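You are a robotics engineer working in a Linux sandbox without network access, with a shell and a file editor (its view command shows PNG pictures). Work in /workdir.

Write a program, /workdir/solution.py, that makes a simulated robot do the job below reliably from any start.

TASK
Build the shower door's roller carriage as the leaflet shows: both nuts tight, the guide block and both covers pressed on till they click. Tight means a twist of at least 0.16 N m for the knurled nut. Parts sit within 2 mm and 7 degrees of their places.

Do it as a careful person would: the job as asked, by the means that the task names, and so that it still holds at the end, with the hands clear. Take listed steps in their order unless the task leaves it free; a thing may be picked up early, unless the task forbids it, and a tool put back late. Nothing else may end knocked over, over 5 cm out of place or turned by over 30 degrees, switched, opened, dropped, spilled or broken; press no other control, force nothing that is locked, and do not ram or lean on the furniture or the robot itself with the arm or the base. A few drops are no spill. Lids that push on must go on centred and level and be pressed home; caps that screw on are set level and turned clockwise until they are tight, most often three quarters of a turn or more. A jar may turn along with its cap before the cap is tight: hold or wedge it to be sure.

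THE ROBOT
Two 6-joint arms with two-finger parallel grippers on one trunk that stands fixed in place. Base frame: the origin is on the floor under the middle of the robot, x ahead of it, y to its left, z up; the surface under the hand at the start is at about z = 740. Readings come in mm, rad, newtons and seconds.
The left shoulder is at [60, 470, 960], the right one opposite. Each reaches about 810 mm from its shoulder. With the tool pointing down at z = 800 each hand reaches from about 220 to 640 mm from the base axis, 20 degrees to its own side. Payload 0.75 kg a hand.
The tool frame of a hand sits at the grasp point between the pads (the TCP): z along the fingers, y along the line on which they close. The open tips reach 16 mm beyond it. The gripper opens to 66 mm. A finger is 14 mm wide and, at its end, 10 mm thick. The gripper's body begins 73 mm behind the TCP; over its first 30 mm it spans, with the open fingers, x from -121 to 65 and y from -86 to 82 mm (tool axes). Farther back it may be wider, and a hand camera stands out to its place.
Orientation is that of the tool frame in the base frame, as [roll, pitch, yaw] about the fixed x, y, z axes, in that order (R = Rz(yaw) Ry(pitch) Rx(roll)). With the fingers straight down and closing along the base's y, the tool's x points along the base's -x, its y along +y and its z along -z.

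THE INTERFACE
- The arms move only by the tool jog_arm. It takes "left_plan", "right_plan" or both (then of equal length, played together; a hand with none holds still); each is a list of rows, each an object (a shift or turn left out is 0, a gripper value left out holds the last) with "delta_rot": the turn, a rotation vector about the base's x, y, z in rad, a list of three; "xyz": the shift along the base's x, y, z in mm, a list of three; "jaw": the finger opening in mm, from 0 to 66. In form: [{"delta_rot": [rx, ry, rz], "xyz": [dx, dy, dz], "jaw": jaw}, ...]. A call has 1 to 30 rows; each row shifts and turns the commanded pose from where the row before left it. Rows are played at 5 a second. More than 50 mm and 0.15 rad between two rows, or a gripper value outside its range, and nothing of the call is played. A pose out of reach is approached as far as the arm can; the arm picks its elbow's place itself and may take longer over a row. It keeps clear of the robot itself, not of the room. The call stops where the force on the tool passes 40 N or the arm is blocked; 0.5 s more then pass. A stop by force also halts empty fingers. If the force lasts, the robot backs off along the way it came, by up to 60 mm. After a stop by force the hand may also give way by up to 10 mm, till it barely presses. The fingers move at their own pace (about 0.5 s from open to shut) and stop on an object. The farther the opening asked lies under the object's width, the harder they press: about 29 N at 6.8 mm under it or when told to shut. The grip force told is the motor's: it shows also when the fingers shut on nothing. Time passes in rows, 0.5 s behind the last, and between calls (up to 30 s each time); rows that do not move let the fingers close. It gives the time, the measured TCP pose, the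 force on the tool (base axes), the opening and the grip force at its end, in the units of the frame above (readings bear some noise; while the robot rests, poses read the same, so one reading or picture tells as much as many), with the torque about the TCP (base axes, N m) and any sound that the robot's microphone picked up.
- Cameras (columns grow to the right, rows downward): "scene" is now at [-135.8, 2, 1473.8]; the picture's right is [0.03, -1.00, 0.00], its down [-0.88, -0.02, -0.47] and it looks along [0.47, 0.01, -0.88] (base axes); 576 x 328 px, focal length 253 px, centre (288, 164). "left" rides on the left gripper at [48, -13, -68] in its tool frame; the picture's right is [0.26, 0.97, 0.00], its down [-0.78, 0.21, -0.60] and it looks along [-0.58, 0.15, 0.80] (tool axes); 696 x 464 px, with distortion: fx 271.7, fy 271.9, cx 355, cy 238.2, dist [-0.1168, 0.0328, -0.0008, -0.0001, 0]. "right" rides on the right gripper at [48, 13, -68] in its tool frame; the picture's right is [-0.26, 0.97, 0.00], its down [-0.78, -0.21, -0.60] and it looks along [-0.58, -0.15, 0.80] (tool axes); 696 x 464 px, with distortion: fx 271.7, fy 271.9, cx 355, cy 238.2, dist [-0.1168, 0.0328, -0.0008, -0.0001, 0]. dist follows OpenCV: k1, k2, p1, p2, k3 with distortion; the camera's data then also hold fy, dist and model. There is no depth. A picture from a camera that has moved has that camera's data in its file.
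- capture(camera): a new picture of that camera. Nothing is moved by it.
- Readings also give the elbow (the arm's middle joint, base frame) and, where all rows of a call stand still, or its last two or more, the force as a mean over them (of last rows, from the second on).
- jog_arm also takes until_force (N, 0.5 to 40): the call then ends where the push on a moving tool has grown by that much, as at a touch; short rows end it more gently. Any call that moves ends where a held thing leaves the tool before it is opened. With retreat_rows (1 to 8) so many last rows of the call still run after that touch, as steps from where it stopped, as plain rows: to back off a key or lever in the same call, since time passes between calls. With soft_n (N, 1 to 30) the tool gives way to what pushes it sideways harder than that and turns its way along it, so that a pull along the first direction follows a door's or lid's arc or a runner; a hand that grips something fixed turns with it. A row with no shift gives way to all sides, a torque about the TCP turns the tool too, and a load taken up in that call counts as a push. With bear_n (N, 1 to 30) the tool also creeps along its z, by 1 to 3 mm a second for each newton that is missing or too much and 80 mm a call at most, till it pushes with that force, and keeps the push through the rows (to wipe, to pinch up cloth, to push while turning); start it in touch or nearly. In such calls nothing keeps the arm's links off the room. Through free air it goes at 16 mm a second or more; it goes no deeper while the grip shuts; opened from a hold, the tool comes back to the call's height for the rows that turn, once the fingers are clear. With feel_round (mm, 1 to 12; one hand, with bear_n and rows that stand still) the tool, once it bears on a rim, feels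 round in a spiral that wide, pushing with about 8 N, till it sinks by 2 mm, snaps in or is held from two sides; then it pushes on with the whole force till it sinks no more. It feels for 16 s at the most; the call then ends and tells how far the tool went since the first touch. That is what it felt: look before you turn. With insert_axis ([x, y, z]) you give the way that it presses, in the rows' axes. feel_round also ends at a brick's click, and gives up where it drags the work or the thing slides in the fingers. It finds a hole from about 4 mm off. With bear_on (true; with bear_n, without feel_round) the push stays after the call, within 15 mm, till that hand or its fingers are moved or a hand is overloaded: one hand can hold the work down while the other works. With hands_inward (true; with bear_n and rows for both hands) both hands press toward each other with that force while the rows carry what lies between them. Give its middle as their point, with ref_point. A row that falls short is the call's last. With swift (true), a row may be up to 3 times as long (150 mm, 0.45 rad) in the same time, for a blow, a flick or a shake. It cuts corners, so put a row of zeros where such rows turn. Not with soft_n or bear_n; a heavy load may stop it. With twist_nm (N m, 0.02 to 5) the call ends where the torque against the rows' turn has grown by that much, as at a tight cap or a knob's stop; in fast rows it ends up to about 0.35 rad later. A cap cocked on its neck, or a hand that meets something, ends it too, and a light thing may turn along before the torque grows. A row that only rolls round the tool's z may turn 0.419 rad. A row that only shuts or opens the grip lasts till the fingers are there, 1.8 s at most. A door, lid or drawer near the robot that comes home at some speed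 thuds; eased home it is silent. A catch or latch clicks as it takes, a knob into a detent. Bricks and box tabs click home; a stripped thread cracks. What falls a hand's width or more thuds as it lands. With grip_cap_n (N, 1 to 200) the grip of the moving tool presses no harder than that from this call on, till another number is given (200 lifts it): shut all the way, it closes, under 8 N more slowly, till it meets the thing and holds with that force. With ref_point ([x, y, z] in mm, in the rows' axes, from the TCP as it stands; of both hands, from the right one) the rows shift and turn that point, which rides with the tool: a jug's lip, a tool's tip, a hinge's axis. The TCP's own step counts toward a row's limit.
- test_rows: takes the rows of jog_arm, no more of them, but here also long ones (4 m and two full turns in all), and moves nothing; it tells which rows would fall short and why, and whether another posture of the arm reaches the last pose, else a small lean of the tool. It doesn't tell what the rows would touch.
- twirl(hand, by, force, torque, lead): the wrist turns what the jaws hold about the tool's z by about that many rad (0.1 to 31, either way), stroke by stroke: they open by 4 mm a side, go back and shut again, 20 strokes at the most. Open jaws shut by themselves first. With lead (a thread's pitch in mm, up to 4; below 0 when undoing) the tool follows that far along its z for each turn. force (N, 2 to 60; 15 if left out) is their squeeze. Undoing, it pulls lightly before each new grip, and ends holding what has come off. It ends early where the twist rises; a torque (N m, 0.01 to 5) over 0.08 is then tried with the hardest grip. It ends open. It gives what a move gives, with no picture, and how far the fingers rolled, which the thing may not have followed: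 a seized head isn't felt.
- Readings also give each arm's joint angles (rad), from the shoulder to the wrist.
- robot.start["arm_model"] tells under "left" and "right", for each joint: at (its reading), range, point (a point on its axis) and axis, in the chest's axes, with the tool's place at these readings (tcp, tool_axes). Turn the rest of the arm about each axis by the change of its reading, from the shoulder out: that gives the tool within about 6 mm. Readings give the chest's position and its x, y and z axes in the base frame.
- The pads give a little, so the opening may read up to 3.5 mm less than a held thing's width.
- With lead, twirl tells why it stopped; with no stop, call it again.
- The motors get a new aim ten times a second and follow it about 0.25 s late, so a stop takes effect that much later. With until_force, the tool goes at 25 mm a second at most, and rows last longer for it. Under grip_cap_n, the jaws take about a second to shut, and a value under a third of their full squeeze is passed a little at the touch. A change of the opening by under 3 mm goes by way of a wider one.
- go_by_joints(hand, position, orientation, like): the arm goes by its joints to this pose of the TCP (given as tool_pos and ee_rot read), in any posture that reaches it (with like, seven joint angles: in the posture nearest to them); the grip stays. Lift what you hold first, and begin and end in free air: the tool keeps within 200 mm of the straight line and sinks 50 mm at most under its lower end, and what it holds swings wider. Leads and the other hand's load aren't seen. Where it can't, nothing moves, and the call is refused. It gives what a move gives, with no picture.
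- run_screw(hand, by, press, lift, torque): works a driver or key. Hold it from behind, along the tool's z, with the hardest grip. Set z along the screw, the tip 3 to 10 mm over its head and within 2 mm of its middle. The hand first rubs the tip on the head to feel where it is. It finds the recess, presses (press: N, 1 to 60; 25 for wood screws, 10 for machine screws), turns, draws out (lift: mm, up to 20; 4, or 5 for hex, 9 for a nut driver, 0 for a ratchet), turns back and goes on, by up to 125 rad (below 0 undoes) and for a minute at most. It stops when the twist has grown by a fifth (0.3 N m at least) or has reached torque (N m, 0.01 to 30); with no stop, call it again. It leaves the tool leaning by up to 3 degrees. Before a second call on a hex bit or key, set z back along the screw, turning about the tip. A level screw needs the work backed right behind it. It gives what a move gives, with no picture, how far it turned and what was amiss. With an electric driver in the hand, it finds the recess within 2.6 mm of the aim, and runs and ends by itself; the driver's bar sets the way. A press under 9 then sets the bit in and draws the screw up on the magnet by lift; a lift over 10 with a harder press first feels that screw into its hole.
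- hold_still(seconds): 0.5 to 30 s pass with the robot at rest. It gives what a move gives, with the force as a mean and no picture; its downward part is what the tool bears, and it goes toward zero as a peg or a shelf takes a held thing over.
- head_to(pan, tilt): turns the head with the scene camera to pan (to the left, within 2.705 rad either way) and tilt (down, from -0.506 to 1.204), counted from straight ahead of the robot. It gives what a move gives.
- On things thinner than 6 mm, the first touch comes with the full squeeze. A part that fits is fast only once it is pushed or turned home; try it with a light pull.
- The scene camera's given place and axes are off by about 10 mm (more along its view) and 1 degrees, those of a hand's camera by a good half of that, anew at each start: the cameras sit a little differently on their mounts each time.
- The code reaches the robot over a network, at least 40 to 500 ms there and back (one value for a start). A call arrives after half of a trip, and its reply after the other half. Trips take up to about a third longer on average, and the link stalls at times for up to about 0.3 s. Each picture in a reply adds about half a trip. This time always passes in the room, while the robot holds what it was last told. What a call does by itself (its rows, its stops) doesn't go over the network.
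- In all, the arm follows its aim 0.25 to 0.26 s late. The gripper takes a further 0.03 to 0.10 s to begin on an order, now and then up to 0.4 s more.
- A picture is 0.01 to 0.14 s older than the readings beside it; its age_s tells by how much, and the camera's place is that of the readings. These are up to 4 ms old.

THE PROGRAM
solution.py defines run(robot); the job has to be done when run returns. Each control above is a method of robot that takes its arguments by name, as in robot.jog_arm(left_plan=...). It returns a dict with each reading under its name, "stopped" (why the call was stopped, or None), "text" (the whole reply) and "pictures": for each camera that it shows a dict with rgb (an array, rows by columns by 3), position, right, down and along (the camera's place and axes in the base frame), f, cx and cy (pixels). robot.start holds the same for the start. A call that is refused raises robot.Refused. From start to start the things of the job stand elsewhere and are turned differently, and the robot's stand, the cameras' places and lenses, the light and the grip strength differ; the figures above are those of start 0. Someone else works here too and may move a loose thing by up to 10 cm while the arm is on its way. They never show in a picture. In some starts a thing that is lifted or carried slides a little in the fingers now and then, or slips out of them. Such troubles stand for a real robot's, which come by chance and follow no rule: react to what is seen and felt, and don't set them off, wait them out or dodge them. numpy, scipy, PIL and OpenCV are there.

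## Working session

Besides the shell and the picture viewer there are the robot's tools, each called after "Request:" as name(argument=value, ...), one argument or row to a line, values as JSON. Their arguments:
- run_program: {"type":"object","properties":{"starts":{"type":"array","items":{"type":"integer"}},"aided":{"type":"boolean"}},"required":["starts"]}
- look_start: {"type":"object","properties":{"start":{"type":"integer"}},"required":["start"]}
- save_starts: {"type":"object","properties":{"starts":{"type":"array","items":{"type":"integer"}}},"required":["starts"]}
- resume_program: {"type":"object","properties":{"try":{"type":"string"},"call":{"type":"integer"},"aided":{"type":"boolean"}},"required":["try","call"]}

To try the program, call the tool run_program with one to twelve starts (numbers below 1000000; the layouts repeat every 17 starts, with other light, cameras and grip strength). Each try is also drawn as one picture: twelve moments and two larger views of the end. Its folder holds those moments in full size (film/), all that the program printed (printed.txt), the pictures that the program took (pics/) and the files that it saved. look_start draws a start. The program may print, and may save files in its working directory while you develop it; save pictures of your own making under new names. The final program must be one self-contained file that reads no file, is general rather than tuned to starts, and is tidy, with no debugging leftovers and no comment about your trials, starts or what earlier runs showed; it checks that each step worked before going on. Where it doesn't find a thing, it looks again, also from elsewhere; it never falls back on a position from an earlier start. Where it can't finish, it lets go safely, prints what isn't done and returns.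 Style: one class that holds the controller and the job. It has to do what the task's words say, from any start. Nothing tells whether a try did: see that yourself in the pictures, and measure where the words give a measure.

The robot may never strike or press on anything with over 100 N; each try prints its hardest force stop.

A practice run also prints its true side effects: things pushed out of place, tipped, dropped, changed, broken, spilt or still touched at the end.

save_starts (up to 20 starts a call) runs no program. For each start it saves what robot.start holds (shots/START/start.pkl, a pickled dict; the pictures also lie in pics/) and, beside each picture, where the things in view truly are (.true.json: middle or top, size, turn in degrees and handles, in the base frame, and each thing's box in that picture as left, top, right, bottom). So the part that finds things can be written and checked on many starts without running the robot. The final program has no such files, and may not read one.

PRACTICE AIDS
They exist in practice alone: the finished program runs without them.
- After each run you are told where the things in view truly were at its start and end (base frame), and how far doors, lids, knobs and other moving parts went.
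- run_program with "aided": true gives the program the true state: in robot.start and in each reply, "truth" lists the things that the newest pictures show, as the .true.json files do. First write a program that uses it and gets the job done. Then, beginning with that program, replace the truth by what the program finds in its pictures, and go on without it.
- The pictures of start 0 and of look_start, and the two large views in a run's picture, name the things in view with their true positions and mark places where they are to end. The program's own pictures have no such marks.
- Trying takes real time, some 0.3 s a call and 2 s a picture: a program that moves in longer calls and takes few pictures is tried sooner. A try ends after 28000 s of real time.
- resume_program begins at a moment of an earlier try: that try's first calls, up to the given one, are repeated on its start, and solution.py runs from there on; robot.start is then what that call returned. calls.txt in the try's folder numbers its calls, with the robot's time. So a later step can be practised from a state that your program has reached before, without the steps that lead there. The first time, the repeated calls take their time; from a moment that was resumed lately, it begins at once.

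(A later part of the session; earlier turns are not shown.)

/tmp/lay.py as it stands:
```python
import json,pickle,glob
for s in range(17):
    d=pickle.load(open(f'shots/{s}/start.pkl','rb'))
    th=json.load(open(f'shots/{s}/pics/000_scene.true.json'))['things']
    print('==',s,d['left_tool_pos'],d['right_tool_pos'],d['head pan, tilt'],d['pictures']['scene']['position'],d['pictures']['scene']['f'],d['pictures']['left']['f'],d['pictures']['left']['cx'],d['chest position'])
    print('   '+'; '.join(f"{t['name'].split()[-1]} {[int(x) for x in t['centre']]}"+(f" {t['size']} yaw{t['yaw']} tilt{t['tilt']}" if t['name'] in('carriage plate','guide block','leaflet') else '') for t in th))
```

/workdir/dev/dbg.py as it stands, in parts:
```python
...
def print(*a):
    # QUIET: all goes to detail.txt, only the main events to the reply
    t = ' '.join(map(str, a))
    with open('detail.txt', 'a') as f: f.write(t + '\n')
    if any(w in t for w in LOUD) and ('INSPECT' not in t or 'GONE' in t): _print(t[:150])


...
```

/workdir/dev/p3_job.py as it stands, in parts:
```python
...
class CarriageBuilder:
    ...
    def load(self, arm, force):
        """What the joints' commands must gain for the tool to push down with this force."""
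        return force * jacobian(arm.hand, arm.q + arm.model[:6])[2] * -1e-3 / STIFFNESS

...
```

```bash
cd /workdir/dev; cat lay.py | head -40; cat > t27.py <<'E'
import json,glob,numpy as np
for s in range(17):
    T={}
    for f in glob.glob(f'/workdir/shots/{s}/pics/*.true.json'):
        j=json.load(open(f)); j=j if isinstance(j,list) else j.get('things',j)
        for t in j: T[(t['name'],tuple(t['centre']))]=t
    P=[t for t in T.values() if 'plate' in t['name']]
    O=np.array([t['centre'][:2] for t in T.values() if 'plate' not in t['name'] and 'leaf' not in t['name']])
    L=[t for t in T.values() if 'leaf' in t['name']]
    p=P[0]; c=np.array(p['centre'][:2]); a=np.radians(p['yaw']); ax=52*np.array([np.cos(a),np.sin(a)])
    print(s,c,p['yaw'],'posts x',np.round([c[0]-abs(ax[0]),c[0]+abs(ax[0])]),'parts x',O[:,0].min(),O[:,0].max(),'y',O[:,1].min(),O[:,1].max(),len(O),[l['centre'] for l in L][:1])
E
python3 t27.py
```

```text
import json,glob,numpy as np,pickle
L={}
for d in glob.glob('/workdir/runs/02[3-7]*/log.pkl'):
    s=int(d.split('start')[1].split('/')[0])%17
    try: log=pickle.load(open(d,'rb'))
    except Exception: continue
    T=L.setdefault(s,{})
    if T: continue
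    for e in log[:50]:
        for t in e.get('truth') or []:
            if not any(n==t['name'] and np.hypot(c[0]-t['centre'][0],c[1]-t['centre'][1])<8 for (n,c) in T): T[(t['name'],tuple(t['centre']))]=t['yaw']
for s in sorted(L):
    T=L[s]; P=[(c,y) for (n,c),y in T.items() if 'plate' in n]; F=[(c,y) for (n,c),y in T.items() if 'leaflet' in n]
    if not P: continue
    Q=np.array([c[:2] for (n,c) in T if 'plate' not in n and 'leaflet' not in n]); D=np.linalg.norm(Q[:,None]-Q,axis=-1)+1e3*np.eye(len(Q))
    a=np.radians(P[0][1]); R=np.array([[np.cos(a),-np.sin(a)],[np.sin(a),np.cos(a)]]); off=(np.abs((Q-P[0][0][:2])@R)-(85,29)).max(1)
    out=np.min([np.linalg.norm(Q-(60,y),axis=1) for y in(470,-470)],0)
    print(s,len(Q),'plate',P[0][0][:2],P[0][1],'x',Q[:,0].min(),Q[:,0].max(),'y',Q[:,1].min(),Q[:,1].max(),'r %.0f %.0f'%(np.hypot(*Q.T).min(),np.hypot(*Q.T).max()),'pair %.0f offplate %.0f out %.0f'%(D.min(),off.min(),out.max()),'leaf',F[0] if F else None)
pickle.dump(L,open('layouts.pkl','wb'))
0 [ 364. -115.] 159.0 posts x [315. 413.] parts x 339.0 535.0 y -394.0 230.0 11 []
1 [346.  72.] -92.0 posts x [344. 348.] parts x 267.0 484.0 y -249.0 309.0 11 [[697.0, 54.0, 873.0]]
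2 [396. -48.] 8.0 posts x [345. 447.] parts x 237.0 559.0 y -334.0 218.0 11 [[722.0, -27.0, 873.0]]
3 [289.  36.] 87.0 posts x [286. 292.] parts x 246.0 504.0 y -304.0 249.0 11 [[675.0, -136.0, 873.0]]
4 [288.  65.] -87.0 posts x [285. 291.] parts x 223.0 501.0 y -225.0 254.0 10 [[677.0, 14.0, 873.0]]
5 [462.  74.] -86.0 posts x [458. 466.] parts x 359.0 638.0 y -267.0 356.0 11 []
6 [321. 155.] 107.0 posts x [306. 336.] parts x 255.0 564.0 y -225.0 393.0 11 []
7 [458. 111.] 170.0 posts x [407. 509.] parts x 261.0 535.0 y -370.0 202.0 11 [[724.0, 19.0, 873.0]]
8 [475.  91.] 177.0 posts x [423. 527.] parts x 330.0 646.0 y -273.0 199.0 11 []
9 [365. -19.] 10.0 posts x [314. 416.] parts x 299.0 645.0 y -263.0 291.0 11 [[746.0, -55.0, 873.0]]
10 [256.  27.] -93.0 posts x [253. 259.] parts x 277.0 467.0 y -212.0 292.0 10 [[669.0, -22.0, 873.0]]
11 [389.  -6.] -91.0 posts x [388. 390.] parts x 316.0 583.0 y -178.0 213.0 11 [[728.0, -86.0, 873.0]]
12 [285.  -6.] 122.0 posts x [257. 313.] parts x 316.0 531.0 y -321.0 275.0 11 []
13 [414.   7.] -167.0 posts x [363. 465.] parts x 351.0 613.0 y -370.0 251.0 11 []
14 [305. -88.] -171.0 posts x [254. 356.] parts x 238.0 503.0 y -338.0 241.0 11 [[667.0, -53.0, 873.0]]
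15 [402.  48.] -97.0 posts x [396. 408.] parts x 277.0 567.0 y -279.0 415.0 10 []
16 [343.  42.] 100.0 posts x [334. 352.] parts x 238.0 556.0 y -225.0 232.0 11 []
```

```bash
cd /workdir/dev; cat p2_vision.py
```

```text
# ---------------------------------------------------------------- pictures

def project(view, points):
    local = (np.asarray(points) - view.pose[:3, 3]) @ view.pose[:3, :3]
    depth = np.maximum(local[..., 2], 1.0)
    x, y = local[..., 0] / depth, local[..., 1] / depth
    k1, k2, p1, p2, k3 = view.dist
    r = x * x + y * y
    gain = 1 + r * (k1 + r * (k2 + r * k3))
    bent = np.stack([x * gain + 2 * p1 * x * y + p2 * (r + 2 * x * x),
                     y * gain + p1 * (r + 2 * y * y) + 2 * p2 * x * y], -1)
    return np.clip(bent * view.focal + view.centre, -5000.0, 5000.0)


def sample(image, pixels):
    grid = np.asarray(pixels, np.float32)
    rows = grid.reshape(-1, grid.shape[-2], 2)
    values = cv2.remap(image, rows[..., 0], rows[..., 1], cv2.INTER_LINEAR)
    return values.reshape(grid.shape[:-1] + image.shape[2:])


def shows(view, points):
    """Which points lie in the picture and not behind the fingers or what they hold."""
    return sample(view.free, project(view, points)) > 0.99


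def mask_out(view, corners):
    """Marks the convex body with these corners as hiding what lies behind it."""
    share = np.linspace(0.0, 1.0, 5)[:, None, None, None]
    points = (corners[:, None] * share + corners[None] * (1 - share)).reshape(-1, 3)
    cv2.fillConvexPoly(view.free, cv2.convexHull(np.round(project(view, points)).astype(np.int32)), 0.0)


def mask_cylinder(view, foot, radius, height):
    mask_out(view, apply(foot, np.vstack([circle((0, 0), radius, z, 12)[:, :3] for z in (-1.0, height)])))


def finger_points(points, opening, side):
    return (points + (0.0, opening / 2, 0.0)) * (1, side, 1)


@lru_cache
def hand_points(opening):
    """Points all over the fingers and the hand's body, in the tool frame."""
    share = np.linspace(0.0, 0.5, 4)[:, None, None, None]
    finger = np.vstack([(hull[:, None] * share + hull[None] * (1 - share)).reshape(-1, 3)
                        for hull in FINGER_HULLS + (FINGER_END,)])
    finger = np.unique(finger.round(), axis=0)
    return np.vstack([finger_points(finger, opening, -1), finger_points(finger, opening, 1), BODY])


def line(start, end, count, margin=0.12):
    """Points on a straight edge, each row a position and a tangent."""
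    start, run = np.array(start, float), np.subtract(end, start)
    share = np.linspace(margin, 1 - margin, count)[:, None]
    return np.hstack([start + share * run, np.tile(run / np.linalg.norm(run), (count, 1))])


def circle(middle, radius, height, count=None):
    angle = np.linspace(0, 2 * np.pi, count or int(12 + 1.5 * radius), endpoint=False)
    c, s = np.cos(angle), np.sin(angle)
    return np.column_stack([middle[0] + radius * c, middle[1] + radius * s, height + 0 * c,
                            -s, c, 0 * c])


def wall(middle, radius, low, high, eye):
    """The two outlines of an upright cylinder as seen from eye."""
    to_eye = eye[:2] - middle
    spread = np.arccos(min(1.0, radius / np.linalg.norm(to_eye)))
    feet = [middle + radius * rot_z(heading(to_eye) + side * spread)[:2, 0] for side in (-1, 1)]
    count = int(2 + (high - low) / 4)
    return np.vstack([line((*foot, low), (*foot, high), count) for foot in feet])


def rectangle(middle, half_x, half_y, height, spacing):
    corners = np.array([(-1, -1), (1, -1), (1, 1), (-1, 1), (-1, -1)]) * (half_x, half_y) + middle
    lengths = np.linalg.norm(np.diff(corners, axis=0), axis=1)
    return np.vstack([line((*a, height), (*b, height), int(2 + length / spacing), min(0.25, 2.5 / length))
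                      for a, b, length in zip(corners, corners[1:], lengths)])


def square_walls(middle, half, low, high, eye):
    """The two outlines of an upright square post as seen from eye, and its near foot."""
    corners = np.array([(-1, -1), (1, -1), (1, 1), (-1, 1)]) * half + middle
    bearing = wrap(heading((corners - eye[:2]).T) - heading(middle - eye[:2]))
    edges = [line((*corners[i], low), (*corners[i], high), int(2 + (high - low) / 4))
             for i in (bearing.argmin(), bearing.argmax())]
    edges += [line((*a, low), (*b, low), int(2 + half / 2)) for a, b in zip(corners, np.roll(corners, 1, 0))
              if (eye[:2] - (a + b) / 2) @ (a + b - 2 * middle) > 0]
    return np.vstack(edges)


def unhidden(edges, solids, eye):
    """Drops the edge points that upright cylinders (middle, radius, from, to) hide from eye."""
    ray = eye - edges[:, :3]
    keep = np.ones(len(edges), bool)
    for middle, radius, low, high in solids:
        first, last = np.sort((np.array([[low + 0.3], [high - 0.3]]) - edges[:, 2]) / (ray[:, 2] + 1e-9), axis=0)
        first = np.maximum(first, 0.0)
        off = edges[:, :2] - middle
        nearest = -(off * ray[:, :2]).sum(1) / ((ray[:, :2] ** 2).sum(1) + 1e-9)
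        nearest = np.minimum(np.maximum(nearest, first), last)
        keep &= (last < first) | (np.linalg.norm(off + nearest[:, None] * ray[:, :2], axis=1) > radius - 0.3)
    return edges[keep]


def part_shape(kind, eye, middle=(0.0, 0.0), foot=0.0):
    """The edges and the solids of a part."""
    part, middle = PARTS[kind], np.array(middle)
    top = foot + part.height
    if kind == "block":
        edges = [rectangle(middle, part.radius - 0.3, part.radius - 0.3, top - 0.3, 3.0),
                 square_walls(middle, part.radius - 0.3, foot + 0.3, top, eye)]
        return edges, [(middle, part.radius, foot, top - 0.5)]
    edges = [circle(middle, radius, foot + height) for radius, height in part.circles]
    edges += [wall(middle, radius, foot + low, foot + high, eye) for radius, low, high in part.walls]
    top = foot + part.circles[0][1]
    if kind == "wheel":
        return edges, [(middle, part.radius, foot, top - 4.0)]
    return edges, [(middle, part.radius, foot, top)]


def block_edges(eye):
    """The edges of the block and of its socket that show from eye, wherever that is."""
    block = PARTS["block"]
    half, middle = np.array([block.radius, block.radius, block.height / 2]) - 0.3, block.height / 2 * UP
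    edges = [rectangle(np.zeros(2), 4.3, 4.3, 0.0, 2.0)] if eye[2] < 0.0 else []
    for along, sides in product(np.eye(3), product((-1, 1), repeat=2)):
        out = np.insert(np.array(sides, float), along.argmax(), 0.0)
        if np.any(out * (eye - middle) > half):
            edges.append(line(middle + (out - along) * half, middle + (out + along) * half, 9))
    return np.vstack(edges)


def round_edges(kind, eye):
    """The edges of a round part that show from eye, wherever that is."""
    (drums, circles), middle = UNDERSIDES[kind], np.zeros(2)
    edges = [circle(middle, *each) for each in PARTS[kind].circles + circles]
    edges += [wall(middle, *drum, eye) for drum in drums]
    return unhidden(np.vstack(edges), [(middle, *drum) for drum in drums], eye)


def whole_outline(posture):
    """The outline of a part with all that may show of it in this posture."""
    kind = upright_kind(posture)
    lie = np.eye(4) if posture == kind else PARTS[posture].lie

    def outline(eye):
        eye = apply(np.linalg.inv(lie), eye)
        edges = block_edges(eye) if kind == "block" else round_edges(kind, eye)
        return np.hstack([apply(lie, edges[:, :3]), edges[:, 3:] @ lie[:3, :3].T])
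    return outline


def part_outline(posture):
    """The outline of a part, with only its clearest edges if it is upright."""
    def outline(eye):
        edges, solids = part_shape(posture, eye)
        return unhidden(np.vstack(edges), solids, eye)
    return outline if posture in STEPS else whole_outline(posture)


def peg_outline(eye):
    return np.vstack([rectangle(np.array(PEG), 2.65, 2.65, PEG_TOP, 4.0),
                      square_walls(np.array(PEG), 3.87, PLATE_TOP, PEG_TOP - 2.0, eye)])


def plate_outline(fitted=(), peg=True):
    """The outline of the plate with the fitted parts, given as (kind, middle, foot)."""
    def outline(eye):
        edges = [rectangle(np.zeros(2), PLATE_HALF[0] - 1.3, PLATE_HALF[1] - 1.3, PLATE_TOP, 6.0)]
        edges += [peg_outline(eye)] if peg else []
        solids = []
        for axle in np.array(AXLES):
            edges += [wall(axle, 4.75, PLATE_TOP, SHANK_TOP, eye), circle(axle, 4.75, PLATE_TOP),
                      circle(axle, 4.75, SHANK_TOP), wall(axle, 3.75, SHANK_TOP + 4.0, AXLE_TOP, eye),
                      circle(axle, 2.8, AXLE_TOP)]
            solids += [(axle, 4.75, PLATE_TOP, SHANK_TOP), (axle, 3.75, SHANK_TOP, AXLE_TOP)]
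        for kind, middle, foot in fitted:
            more_edges, more_solids = part_shape(kind, eye, middle, foot)
            edges, solids = edges + more_edges, solids + more_solids
        return unhidden(np.vstack(edges), solids, eye)
    return outline


def finger_outline(opening):
    pieces = []
    for side in (-1, 1):
        corners = finger_points(FINGER_EDGES, opening, side)
        for start, end, count in zip(corners, corners[1:], (14, 8, 20)):
            pieces.append(line(start, end, count) * (1, 1, 1, -side, -side, -side))
    return np.vstack(pieces)


def edge_normals(view, points, tangents):
    pixels = project(view, points)
    along = project(view, points + 0.05 * tangents) - pixels
    along /= np.linalg.norm(along, axis=1, keepdims=True) + 1e-12
    return pixels, along[:, ::-1] * (1, -1)


def find_edges(view, pixels, normals, span, rising=False):
    """Offset along each normal of the strongest edge within span pixels, and its strength."""
    steps = np.arange(-span - 0.5, span + 0.51, 0.5)
    across = pixels[:, None] + normals[:, None] * steps[:, None]
    along = normals[:, None, ::-1] * (-1, 1)
    profile = sum(sample(view.image, across + k * along) for k in (-1, 0, 1)) / 3
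    slope, steps = profile[:, 2:] - profile[:, :-2], steps[1:-1]
    slope = slope.mean(-1) if rising else np.linalg.norm(slope, axis=-1)
    peak = np.argmax(slope * (1 - 0.4 * (steps / span) ** 2), axis=1)
    inner = np.clip(peak, 1, len(steps) - 2)
    a, b, c = (slope[np.arange(len(peak)), inner + k] for k in (-1, 0, 1))
    offset = steps[inner] + 0.5 * np.clip(0.5 * (a - c) / np.minimum(a - 2 * b + c, -1e-6), -1, 1)
    return offset, np.where(peak == inner, b, 0.0)


def fit_outline(view, outline, guess, doubt, spans=(4, 2.5, 1.5, 1.5), start=None, rising=False):
    """Fits a thing's pose to the edges in a picture, given a guess and its six standard errors.

    Gives the pose, what the picture tells about it (information matrix), the share of the
    outline that is in view, and the share of that which lies on an edge.
    """
    pose = guess if start is None else start
    prior = np.diag(1 / np.square(doubt))
    for span in spans:
        edges = outline(apply(np.linalg.inv(pose), view.pose[:3, 3]))
        seen = shows(view, apply(pose, edges[:, :3]))
        if seen.sum() < 8:
            return SimpleNamespace(pose=pose, information=np.zeros((6, 6)), seen=0.0, match=0.0, points=0)
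        local = edges[seen, :3]
        pixels, normals = edge_normals(view, apply(pose, local), edges[seen, 3:] @ pose[:3, :3].T)
        offset, strength = find_edges(view, pixels, normals, span, rising)
        found = pixels + normals * offset[:, None]
        trust = np.clip((strength - 4.0) / 8.0, 0.0, 1.0) / 0.4 ** 2
        for scale in (span / 2, span / 3, span / 4):
            points = apply(pose, local)
            pixels = project(view, points)
            miss = ((found - pixels) * normals).sum(1)
            slope = np.column_stack([((project(view, points + 0.01 * axis) - pixels) * normals).sum(1)
                                     for axis in np.eye(3)]) / 0.01
            slope = np.hstack([slope, np.cross(points - pose[:3, 3], slope)])
            weighted = slope.T * trust / (1 + (miss / scale) ** 2)
            information = weighted @ slope
            pull = weighted @ miss - prior @ difference(pose, guess)
            pose = nudged(pose, np.linalg.solve(information + prior, pull))
    match = np.mean((np.abs(miss) < 0.9) & (strength > 8.0))
    return SimpleNamespace(pose=pose, information=information, seen=seen.mean(), match=match, points=seen.sum())


def steadiest(fits):
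    """Of fits that assume less and less, the first that no later one clearly beats."""
    return reduce(lambda fit, freer: freer if freer.match > fit.match + 0.15 else fit, fits)


def shift_scores(view, edges, pose, shifts, rising=False):
    """For each shift of a thing, how strong the edges are that its outline then lies on."""
    points = apply(pose, edges[:, :3])
    _, normals = edge_normals(view, points, edges[:, 3:] @ pose[:3, :3].T)
    soft = cv2.GaussianBlur(np.sqrt(view.image), (0, 0), 1.5 if rising else 0.8)
    normals *= 3.0 if rising else 1.2
    scores = []
    for batch in np.array_split(shifts, 1 + len(shifts) // 4000):
        pixels = project(view, points + batch[:, None])
        step = sample(soft, pixels + normals) - sample(soft, pixels - normals)
        step = step.mean(-1) if rising else np.linalg.norm(step, axis=-1)
        free = sample(view.free, pixels) > 0.99
        scores.append((np.clip(step, -3.0, 3.0) * free).sum(1) / (free.sum(1) + 0.2 * len(points)))
    return np.concatenate(scores)


def grid(*axes):
    return np.stack(np.meshgrid(*axes, indexing="ij"), -1)


def top_view(view, height, step, radius=330.0):
    """The table around the camera as seen from straight above: colours, what shows, places."""
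    axes = [np.arange(max(low, min(at, high) - radius), min(high, max(at, low) + radius), step)
            for (low, high), at in zip(WORK_AREA, view.pose[:2, 3])]
    places = grid(*axes, [TABLE + height])[:, :, 0]
    pixels = project(view, places)
    near = np.linalg.norm(places[..., :2] - view.pose[:2, 3], axis=-1) < radius
    return sample(view.image, pixels), near & (sample(view.free, pixels) > 0.99), places


def warmth(colours):
    return np.log((colours[..., 0] + 6.0) / (colours[..., 2] + 6.0))


def wood_colour(view):
    """The typical colour of the table top in this picture."""
    colours = view.image[view.free > 0.99][::7]
    return np.median(colours[warmth(colours) >= np.percentile(warmth(colours), 50)], axis=0)


def greyness(view, colours):
    return np.clip((warmth(view.wood) - warmth(colours) - 0.1) / 0.2, 0.0, 1.0)


def share_in(image, area):
    """The mean of an image over this area, laid around each pixel."""
    return cv2.filter2D(np.float32(image), -1, np.float32(area / area.sum()), borderType=cv2.BORDER_CONSTANT)


def find_plate(view):
    """Rough poses of the plate, up to half a turn: the best grey rectangles on the wood."""
    step = 2.5
    colours, valid, places = top_view(view, PLATE_TOP, step)
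    grey, lit = greyness(view, colours), colours.mean(-1) > 0.35 * view.wood.mean()
    plate_like, wood_like = (grey * lit - 0.4) * valid, (0.4 - np.maximum(grey, ~lit)) * valid
    spots = grid(*[np.arange(-46, 47) * step] * 2)
    yaws, scores = np.arange(0.0, np.pi, 0.1), []
    for yaw in yaws:
        outside = (np.abs(spots @ rot_z(yaw)[:2, :2]) - PLATE_HALF).max(-1)
        scores.append(share_in(plate_like, outside < 0) + share_in(wood_like, (outside > 2) & (outside < 16)))
    chosen = np.argmax(scores, axis=0)
    return [pose_of((*places[index][:2], TABLE), rot_z(yaws[chosen[index]]))
            for index in peaks(np.max(scores, axis=0), 0.3, 21)[:3]]


def find_leaflet(views):
    """The middle of the leaflet's lower edge, with x pointing to behind it."""
    step = 4.0
    places = grid(np.arange(400.0, 900.0, step), np.arange(-600.0, 600.0, step), [TABLE])[:, :, 0]
    seen = [shows(view, places) / np.linalg.norm(places - view.pose[:3, 3], axis=-1) ** 2 for view in views]
    grey = sum(weight * (greyness(view, sample(view.image, project(view, places))) - 0.4)
               for view, weight in zip(views, seen)) / (sum(seen) + 1e-9)
    spots = grid(*[np.arange(-65, 66) * step] * 2)
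    yaws, scores = np.arange(-0.6, 0.61, 0.03), []
    for yaw in yaws:
        behind, along = np.moveaxis(spots @ rot_z(yaw)[:2, :2], -1, 0)
        outside, near = np.maximum(-behind, np.abs(along) - LEAFLET_HALF), behind < 24.0
        scores.append(share_in(grey, near & (outside < 0)) - share_in(grey, near & (outside > 0) & (outside < 30)))
    yaw, *index = np.unravel_index(np.argmax(scores), np.shape(scores))
    return pose_of(places[tuple(index)], rot_z(yaws[yaw]))


def roundness(colours, valid, radii):
    """For each radius, a map of how well a circle around each pixel lies on edges."""
    soft = cv2.GaussianBlur(colours, (0, 0), 0.7)
    gx, gy = cv2.Sobel(soft, -1, 0, 1) / 8, cv2.Sobel(soft, -1, 1, 0) / 8
    weight = cv2.erode(np.float32(valid), np.ones((5, 5))) / ((gx * gx + gy * gy).sum(-1) + 6.0 ** 2)
    straight, diagonal = (gx * gx - gy * gy).sum(-1) * weight, 2 * (gx * gy).sum(-1) * weight
    maps = {}
    for radius in radii:
        x, y = np.moveaxis(grid(*[np.arange(-int(radius) - 4, int(radius) + 5)] * 2), -1, 0)
        out = np.hypot(x, y) + 1e-9
        band = np.exp(-0.5 * (out - radius) ** 2)
        band /= band.sum() * out ** 2
        maps[radius] = (cv2.filter2D(straight, -1, np.float32(band * (x * x - y * y)))
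                        + cv2.filter2D(diagonal, -1, np.float32(band * 2 * x * y)))
    return maps


def peaks(score, least, apart):
    """Indices of the local maxima above least, best first."""
    highest = cv2.dilate(score, np.ones((apart, apart)))
    found = np.argwhere((score >= highest) & (score > least))
    return [tuple(i) for i in found[np.argsort(-score[tuple(found.T)])]]


def tint(view, pose, inner, outer, height):
    """Lightness, warmth and redness of a level ring on a thing, relative to the wood."""
    points = apply(pose, np.vstack([circle((0, 0), radius, height, 24)[:, :3]
                                    for radius in np.linspace(inner, outer, 3)]))
    seen = shows(view, points)
    if seen.sum() < 10:
        return np.full(3, np.nan)
    r, g, b = np.log((sample(view.image, project(view, points[seen])) + 6.0) / (view.wood + 6.0)).T
    return np.median([(r + g + b) / 3, r - b, r - g], axis=1)


def looks_like(view, kind, pose):
    """Whether the colours on the top of a thing at this pose are those of this kind of part."""
    part = PARTS[kind]
    light, warm, red = tint(view, pose, *part.band, part.height)
    core_light, core_warm, core_red = tint(view, pose, *part.core, part.height)
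    if kind == "nut":
        return (core_light < min(-0.4, light - 0.35) and core_warm > 0.1
                and not looks_like(view, "bearing", pose))
    return {"block": warm < -0.45 and red < -0.3,
            "ring": light < -0.15 and warm < 0.2 and red > -0.3,
            "bearing": red > core_red + 0.09 and core_light > -0.6,
            "wheel": light > 0.05 and warm < -0.15 and core_light < light - 0.25,
            "cover": max(warm, core_warm) < 0.0 and max(warm + red, core_warm + core_red) < -0.12 and red > -0.3}[kind]


def on_wood(view, pose, radius):
    light, warm, red = tint(view, pose, radius + 10.0, radius + 20.0, 0.0)
    return -1.0 < light < 0.45 and abs(warm) < 0.25 and abs(red) < 0.15


def best_shift(views, outline, guesses, reach):
    """The one of these poses, shifted by up to reach, at which an outline best lies on edges."""
    steps = np.arange(-reach, reach + 0.1, 0.8)
    shifts = grid(steps, steps, [0.0]).reshape(-1, 3)
    scores = np.array([sum(shift_scores(view, outline(apply(np.linalg.inv(guess), view.pose[:3, 3])), guess, shifts)
                           for view in views) for guess in guesses])
    guess, shift = np.unravel_index(scores.argmax(), scores.shape)
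    return nudged(guesses[guess], shifts[shift])


def height_on_post(view, kind, post):
    """How high a part's foot is on the post that stands at this pose; None if it does not show there."""
    outline, heights = part_outline(kind), np.arange(PARTS[kind].seat - 4.0, AXLE_TOP + 4.0, 0.4)
    edges = outline(apply(np.linalg.inv(raised(post, heights[0])), view.pose[:3, 3]))
    scores = shift_scores(view, edges, post, heights[:, None] * UP)
    doubt = (0.3, 0.3, 2.0, 0.002, 0.002, 0.002)
    fit = fit_outline(view, outline, raised(post, heights[scores.argmax()]), doubt, (2.5, 2, 1.5))
    return fit.pose[2, 3] - post[2, 3] if fit.seen > 0.5 and fit.match > 0.53 and scores.max() > 1.2 else None


def fit_part(view, kind, guess, reach, sink=1.0):
    """Fits an upright part that stands up to reach from the guess."""
    outline = part_outline(kind)
    guess = best_shift([view], outline, [guess], reach)
    doubt = (3.0, 3.0, sink, 0.002, 0.002, 0.15 if PARTS[kind].sides else 0.002)
    return fit_outline(view, outline, guess, doubt, spans=(2.5, 2, 1.5, 1.5))


def find_parts(view):
    """The loose parts in a picture, best first, each as a fit with its kind."""
    height = 14.0
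    colours, valid, places = top_view(view, height, 1.0)
    maps = roundness(colours, valid, {PARTS[kind].circles[0][0] for kind in STEPS if PARTS[kind].circles})
    relative = np.log((colours + 6.0) / (view.wood + 6.0))
    teal = np.float32(valid & (relative[..., 0] - relative[..., 1] < -0.3))
    eye, found = view.pose[:3, 3], []
    for kind in STEPS:
        part = PARTS[kind]
        score = maps[part.circles[0][0]] if part.circles else cv2.GaussianBlur(teal, (0, 0), 8.0)
        for index in peaks(score, 0.2, 21)[:8]:
            top = eye + (places[index] - eye) * (eye[2] - TABLE - part.height) / (eye[2] - TABLE - height)
            yaws, reach = ([0.0], 3.2) if part.circles else (np.arange(6) * np.pi / 12, 12.0)
            fit = max((fit_part(view, kind, pose_of((*top[:2], TABLE), rot_z(yaw)), reach) for yaw in yaws),
                      key=lambda fit: fit.match)
            if (fit.seen > 0.7 and fit.match > 0.5 and looks_like(view, kind, fit.pose)
                    and on_wood(view, fit.pose, part.radius)):
                fit.kind = kind
                found.append(fit)
    found.sort(key=lambda fit: -fit.match - 0.02 * PARTS[fit.kind].radius)
    return [fit for i, fit in enumerate(found)
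            if all(distance(fit.pose, better.pose) > 22.0 for better in found[:i])]


def find_things(view):
    """Rough poses of whatever stands out from the wood by its edges."""
    colours, valid, places = top_view(view, 12.0, 1.5, 240.0)
    soft = cv2.GaussianBlur(np.log(colours + 20.0), (0, 0), 0.8)
    slope = np.sqrt((cv2.Sobel(soft, -1, 0, 1) ** 2 + cv2.Sobel(soft, -1, 1, 0) ** 2).sum(-1)) / 8
    edgy = np.clip((slope - 0.03) / 0.05, 0.0, 1.0) * cv2.erode(np.float32(valid), np.ones((5, 5)))
    return [level(pose_of(places[index])) for index in peaks(cv2.GaussianBlur(edgy, (0, 0), 7.0), 0.35, 21)]


def fit_postures(views, choice, spot):
    """Fits parts in these postures, turned all ways, to what several views show near a spot."""
    for posture in choice:
        outline, sides = whole_outline(posture), PARTS[posture].sides
        doubt = (1.0, 1.0, 0.03, 0.002, 0.002, 0.1 if sides else 0.002)
        for yaw in np.arange({0: 1, 2: 24, 4: 6}[sides]) * np.pi / 12:
            guess = best_shift(views, outline, [spot @ pose_of(rotation=rot_z(yaw))], 9.0 + PARTS[posture].radius / 2)
            fits = [fit_outline(view, outline, guess, doubt, (2.5, 1.5, 1.5)) for view in views]
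            points = sum(fit.points for fit in fits) + 1.0
            match = sum(fit.match * fit.points for fit in fits) / points
            pose = level(max(fits, key=lambda fit: fit.match * fit.seen).pose, spot[2, 3])
            yield SimpleNamespace(kind=posture, pose=pose, match=match, score=(match - 0.4) * points)
```

```bash
cd /workdir/runs; grep -h "STOPPED" 02[67]*/detail.txt | sed 's/^\[[0-9]*\] //' | sed 's/[0-9.]\+/N/g' | sort | uniq -c; grep -c STOPPED 027*/detail.txt; grep -h -i "heard\|short" 02[67]*/detail.txt | sed 's/^\[[0-9]*\] //' | sed 's/[0-9.]\+/N/g' | sort | uniq -c; grep -h "drag want" 02[67]*/detail.txt; grep -h "shut False\|spot [a-z ]* False" 02[67]*/detail.txt
```

```text
      1 STOPPED stopped (left hand): the arm was blocked (hand on the robot's body); the commanded pose is now the measured one
      1 STOPPED stopped in row N (left hand): the held thing left the tool; the commanded pose is now the measured one
      2 STOPPED stopped in row N (right hand): the held thing left the tool; the commanded pose is now the measured one
027_start100/detail.txt:0
027_start101/detail.txt:0
027_start102/detail.txt:1
027_start103/detail.txt:0
027_start104/detail.txt:1
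027_start105/detail.txt:0
027_start106/detail.txt:0
027_start107/detail.txt:0
027_start108/detail.txt:0
027_start109/detail.txt:1
027_start110/detail.txt:0
027_start111/detail.txt:0
     36 heard: snap
      8 left hand out of reach, approached as far as the arm can: row N (row N: the arm would meet the robot's body; short by N mm and N rad)
     12 right hand out of reach, approached as far as the arm can: row N (row N: the arm would meet the robot's body; short by N mm and N rad)
[71] drag want [-20.44  25.17   0.     0.     0.    -0.  ] got [-20.62  28.85   0.     0.     0.     0.01]
[69] drag want [-24.48  20.39   0.     0.     0.    -0.  ] got [-25.82  21.68   0.     0.     0.     0.  ]
[122] spot nut False m0.00 s1.00 [-4.13 -0.23] in tool [ 0.98  0.55 51.76]
[143] spot nut False m0.29 s1.00 [ 2.86 -0.85] in tool [ 5.27 -1.12 59.12]
[117] spot wheel False m0.07 s1.00 [ 2.95 -0.98] in tool [-0.57 -0.83 53.01]
[174] spot wheel False m0.61 s0.93 [-0.16  0.03  0.  ] in tool [ 3.03 -0.49 18.21]
[129] spot bearing False m0.00 s1.00 [-8.67 -7.77 -0.  ] in tool [ 0.93  2.51 48.21]
[71] spot block False m0.00 s1.00 [-6.38  3.99  0.  ] in tool [-3.4  -1.47 55.75]
[96] spot ring False m0.00 s1.00 [-7.16  7.18 -0.  ] in tool [ 2.3  -0.73 52.66]
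[361] spot nut False m0.64 s1.00 [ 0.08 -0.38 -0.01] in tool [ 3.39  1.46 21.03]
[56] spot block False m0.00 s1.00 [ 8.99 -2.41 -0.  ] in tool [-0.71  3.62 59.77]
[569] shut False [-0.6  -0.   24.42] tilt 2.9 w 17.2 g 0.0
```

```bash
cd /workdir/runs; for d in 028_*; do echo $d $(wc -l < $d/calls.txt) $(grep -c go_by_joints $d/calls.txt) $(tail -1 $d/calls.txt); done; for d in 027_*; do echo $d $(wc -l < $d/calls.txt) $(grep -c go_by_joints $d/calls.txt) $(grep -c LOST $d/detail.txt); done
```

```text
028_start112 520 2 520 1130.4 s jog_arm
028_start113 551 2 551 1128.7 s jog_arm
028_start114 513 2 513 1020.8 s jog_arm
028_start115 610 3 610 1248.7 s jog_arm
028_start116 581 2 581 1196.8 s jog_arm
028_start209 630 2 630 1421.0 s jog_arm
028_start226 631 2 631 1220.5 s jog_arm
028_start238 608 2 608 1273.4 s jog_arm
028_start307 503 2 503 1049.6 s jog_arm
028_start343 557 2 557 1135.2 s jog_arm
028_start412 526 2 526 1131.0 s jog_arm
028_start523 587 2 587 1181.8 s jog_arm
027_start100 571 2 0
027_start101 525 2 0
027_start102 602 3 1
027_start103 517 2 0
027_start104 568 3 1
027_start105 541 2 0
027_start106 539 2 0
027_start107 628 2 0
027_start108 592 2 0
027_start109 672 3 0
027_start110 633 2 0
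027_start111 569 2 0
```

```bash
cd /workdir/runs; grep -H "robot's body" 02[67]*/detail.txt | cut -c1-170; grep -n -B3 -A3 go_by 028_start115/calls.txt | tail -8; cat 028_start115/printed.txt
```

```text
026_start21/detail.txt:[229] right hand out of reach, approached as far as the arm can: row 17 (row 17: the arm would meet the robot's body; short by 8.0 mm and 0.0 rad)
026_start21/detail.txt:[232] right hand out of reach, approached as far as the arm can: row 18 (row 18: the arm would meet the robot's body; short by 8.0 mm and 0.0 rad)
026_start21/detail.txt:[234] right hand out of reach, approached as far as the arm can: row 18 (row 18: the arm would meet the robot's body; short by 8.0 mm and 0.0 rad)
026_start21/detail.txt:[237] right hand out of reach, approached as far as the arm can: row 2 (row 2: the arm would meet the robot's body; short by 10.0 mm and 0.017 rad)
026_start21/detail.txt:[240] right hand out of reach, approached as far as the arm can: row 18 (row 18: the arm would meet the robot's body; short by 8.0 mm and 0.0 rad)
026_start21/detail.txt:[243] right hand out of reach, approached as far as the arm can: row 18 (row 18: the arm would meet the robot's body; short by 10.0 mm and 0.0 rad)
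026_start21/detail.txt:[255] left hand out of reach, approached as far as the arm can: row 27 (row 27: the arm would meet the robot's body; short by 18.0 mm and 0.0 rad)
026_start21/detail.txt:[258] left hand out of reach, approached as far as the arm can: row 19 (row 19: the arm would meet the robot's body; short by 19.0 mm and 0.017 rad
026_start21/detail.txt:[260] left hand out of reach, approached as far as the arm can: row 19 (row 19: the arm would meet the robot's body; short by 19.0 mm and 0.017 rad
026_start21/detail.txt:[264] right hand out of reach, approached as far as the arm can: row 15 (row 15: the arm would meet the robot's body; short by 9.0 mm and 0.0 rad)
026_start21/detail.txt:[267] right hand out of reach, approached as far as the arm can: row 18 (row 18: the arm would meet the robot's body; short by 7.0 mm and 0.0 rad)
026_start21/detail.txt:[270] right hand out of reach, approached as far as the arm can: row 18 (row 18: the arm would meet the robot's body; short by 9.0 mm and 0.0 rad)
026_start21/detail.txt:[277] left hand out of reach, approached as far as the arm can: row 28 (row 28: the arm would meet the robot's body; short by 20.0 mm and 0.0 rad)
026_start21/detail.txt:[279] left hand out of reach, approached as far as the arm can: row 18 (row 18: the arm would meet the robot's body; short by 12.0 mm and 0.0 rad)
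026_start21/detail.txt:[282] left hand out of reach, approached as far as the arm can: row 19 (row 19: the arm would meet the robot's body; short by 16.0 mm and 0.017 rad
026_start21/detail.txt:[283] STOPPED stopped (left hand): the arm was blocked (hand on the robot's body); the commanded pose is now the measured one
026_start21/detail.txt:[320] right hand out of reach, approached as far as the arm can: row 17 (row 17: the arm would meet the robot's body; short by 11.0 mm and 0.0 rad)
026_start21/detail.txt:[323] right hand out of reach, approached as far as the arm can: row 18 (row 18: the arm would meet the robot's body; short by 11.0 mm and 0.0 rad)
026_start21/detail.txt:[326] right hand out of reach, approached as far as the arm can: row 18 (row 18: the arm would meet the robot's body; short by 12.0 mm and 0.017 ra
026_start26/detail.txt:[58] left hand out of reach, approached as far as the arm can: row 19 (row 19: the arm would meet the robot's body; short by 6.0 mm and 0.0 rad)
026_start26/detail.txt:[61] left hand out of reach, approached as far as the arm can: row 18 (row 18: the arm would meet the robot's body; short by 4.0 mm and 0.0 rad)
--
225-225 451.1 s jog_arm
226-226 453.1 s jog_arm
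227-227 453.9 s jog_arm
228:228 454.8 s go_by_joints
229-229 456.1 s jog_arm
230-230 458.4 s jog_arm
231-231 461.9 s jog_arm
The carriage is built. The block and covers clicked; the nuts took 0.36 and 0.41 N m.
```

```bash
cd /workdir/runs; for d in 027_start102 027_start104; do echo == $d; grep -B8 -A14 "STOPPED" $d/detail.txt | cut -c1-220; done; grep -H "LOST" 02[1-5]*/printed.txt 02[1-5]*/detail.txt 2>/dev/null | head; cat ../dev/full.py
```

```text
== 027_start102
[130] INSPECT ring True -> True foot 10.0 there calls 1 true [-0.55 -0.36] foot 10 tilt 0 plate [364.0, -116.0] 159.0
[130] checkpoint ==== bearing t=268.5
[130] plan bearing right [ 499.03 -129.13] yaw 0.00 lean 0.00 gap 19.7 -> (52.0, 0.0) yaw -0.26 gap 14.0
[132] spot bearing True m0.75 s1.00 [ 0.36  0.58 -0.  ] in tool [-3.09 -0.57 50.26]
[134] settle 1 [2.56 2.2  1.63] -> [0.35 0.71 2.05]
[136] spot bearing True m0.83 s1.00 [ 0.11  0.32 -0.01] in tool [ 4.99  0.42 21.62]
[137] settle 1 [1.69 0.82 2.15] -> [ 0.68 -0.27  2.12]
[138] shut True [ 3.69 -0.   22.11] tilt 0.1 w 28.8 g 24.8
[140] STOPPED stopped in row 9 (right hand): the held thing left the tool; the commanded pose is now the measured one
[141] LOST bearing at [ 446.53 -110.85  819.74] w 18.9
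[144] checkpoint ==== bearing t=293.6
[151] IDENTIFY [335.2   58.37 740.  ] bearing m0.82 s170 | ring m0.54 s28 | nut m0.50 s22 | block m0.40 s0 [335.41  58.14] 0 truth [('ball bearing', [339.0, 60.0, 747.0], 0)]
[154] new parts [('bearing', array([ 520.64, -151.02]), 0.47)]
[160] IDENTIFY [ 520.64 -151.02  740.  ] bearing m0.83 s175 | nut m0.57 s37 | ring m0.55 s30 | block m0.43 s8 [ 520.09 -150.47] -0 truth [('ball bearing', [526.0, -148.0, 747.0], 0)]
[160] plan bearing right [ 520.09 -150.47] yaw 0.00 lean 0.00 gap 35.5 -> (52.0, 0.0) yaw -0.26 gap 14.0
[162] spot bearing True m0.73 s1.00 [0.41 0.07 0.  ] in tool [ 2.44 -0.56 53.86]
[165] spot bearing True m0.79 s1.00 [-0.06  0.15 -0.01] in tool [ 2.73  0.58 19.13]
[166] shut True [ 3.28  0.   18.67] tilt 0.3 w 29.0 g 25.0
[169] held bearing m0.77 [ 3.22  0.16 18.76] [-0.05  0.16  0.08 -0.1   0.2   0.01] w 29.0
[169] plate ['m0.68 s0.82', 'm0.68 s0.82'] [ 0.41  0.07 -0.42 -0.08 -0.28 -0.08]
[171] held bearing m0.76 [ 3.22  0.15 18.79] [-0.   -0.01  0.03  0.01  0.07 -0.  ] w 29.0
[172]   peck off [-0.69 -1.35 -6.76] Fz 4.4 true [-1.45 -2.64] foot 49 tilt 1 plate [364.0, -116.0] 159.0
[172] enter bearing True 1
== 027_start104
[247] settle 1 [ 2.96 -0.33  2.77] -> [ 0.77  0.35 -0.31]
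[248] shut True [ 3.42  0.   20.16] tilt 0.6 w 26.6 g 32.2
[256] checkpoint ==== nut t=582.8
[256] plan nut right [307.51  21.6 ] yaw 0.00 lean 0.00 gap 14.3 -> (-52.0, 0.0) yaw -0.26 gap 13.2
[259] spot nut True m0.91 s1.00 [ 0.    0.28 -0.  ] in tool [ 1.72  3.46 45.33]
[262] spot nut True m0.64 s1.00 [ 0.24 -0.01  0.  ] in tool [ 2.27  0.64 19.15]
[263] shut True [ 0.75 -0.   15.98] tilt 0.2 w 26.8 g 32.7
[264] LOST nut at [306.28  19.8  764.95] w 16.8
[265] STOPPED stopped in row 1 (right hand): the held thing left the tool; the commanded pose is now the measured one
[268] checkpoint ==== nut t=607.7
[274] IDENTIFY [553.15 -70.1  740.  ] nut m0.91 s115 | lying nut m0.38 s-4 | ring m0.37 s-6 | block m0.37 s-6 [552.79 -70.45] -0 truth [('knurled nut', [547.0, -64.0, 747.0], 0)]
[277] new parts [('nut', array([300.65,  16.03]), 0.62), ('cover', array([ 438.8 , -121.82]), 0.12), ('ring', array([ 466.53, -163.51]), 0.09)]
[283] IDENTIFY [300.65  16.03 740.  ] nut m0.91 s114 | upturned nut m0.39 s-3 | block m0.37 s-6 | lying nut m0.37 s-10 [300.83  16.1 ] -0 truth [('knurled nut', [294.0, 20.0, 747.0], 0)]
[283] plan nut right [300.83  16.1 ] yaw 0.26 lean 0.00 gap 19.1 -> (-52.0, 0.0) yaw -0.26 gap 13.2
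[286] spot nut True m0.88 s1.00 [-0.17  0.1  -0.  ] in tool [-3.18 -1.15 46.4 ]
[289] spot nut True m0.83 s1.00 [ 0.12 -0.11 -0.01] in tool [ 3.56  1.66 20.51]
[290] settle 1 [1.68 0.22 0.02] -> [-0.78 -0.46 -0.09]
[291] shut True [ 2.48 -0.   20.65] tilt 0.9 w 26.4 g 30.7
[294] held nut m0.92 [ 2.17  0.28 20.71] [-0.31  0.28  0.05  0.09  0.32  0.01] w 26.4
[294] plate ['m0.66 s0.60', 'm0.67 s0.60'] [-0.31  0.24  0.67 -0.16 -0.35 -0.11]
[296] held nut m0.88 [ 2.21  0.24 24.38] [ 0.04 -0.04  3.68  0.1   0.08 -0.  ] w 26.4
[299]   peck off [-0.95 -0.77 -7.26] Fz 2.9 true [-0.51  0.24] foot 49 tilt 0 plate [395.0, -50.0] 8.0
[299] enter nut True 3
023_start4/printed.txt:[232] LOST nut at [296.15 105.16 807.37] w 17.1
023_start7/printed.txt:[418] LOST nut at [392.1   38.93 768.9 ] w 16.6
def main(b):
    b.run()
```

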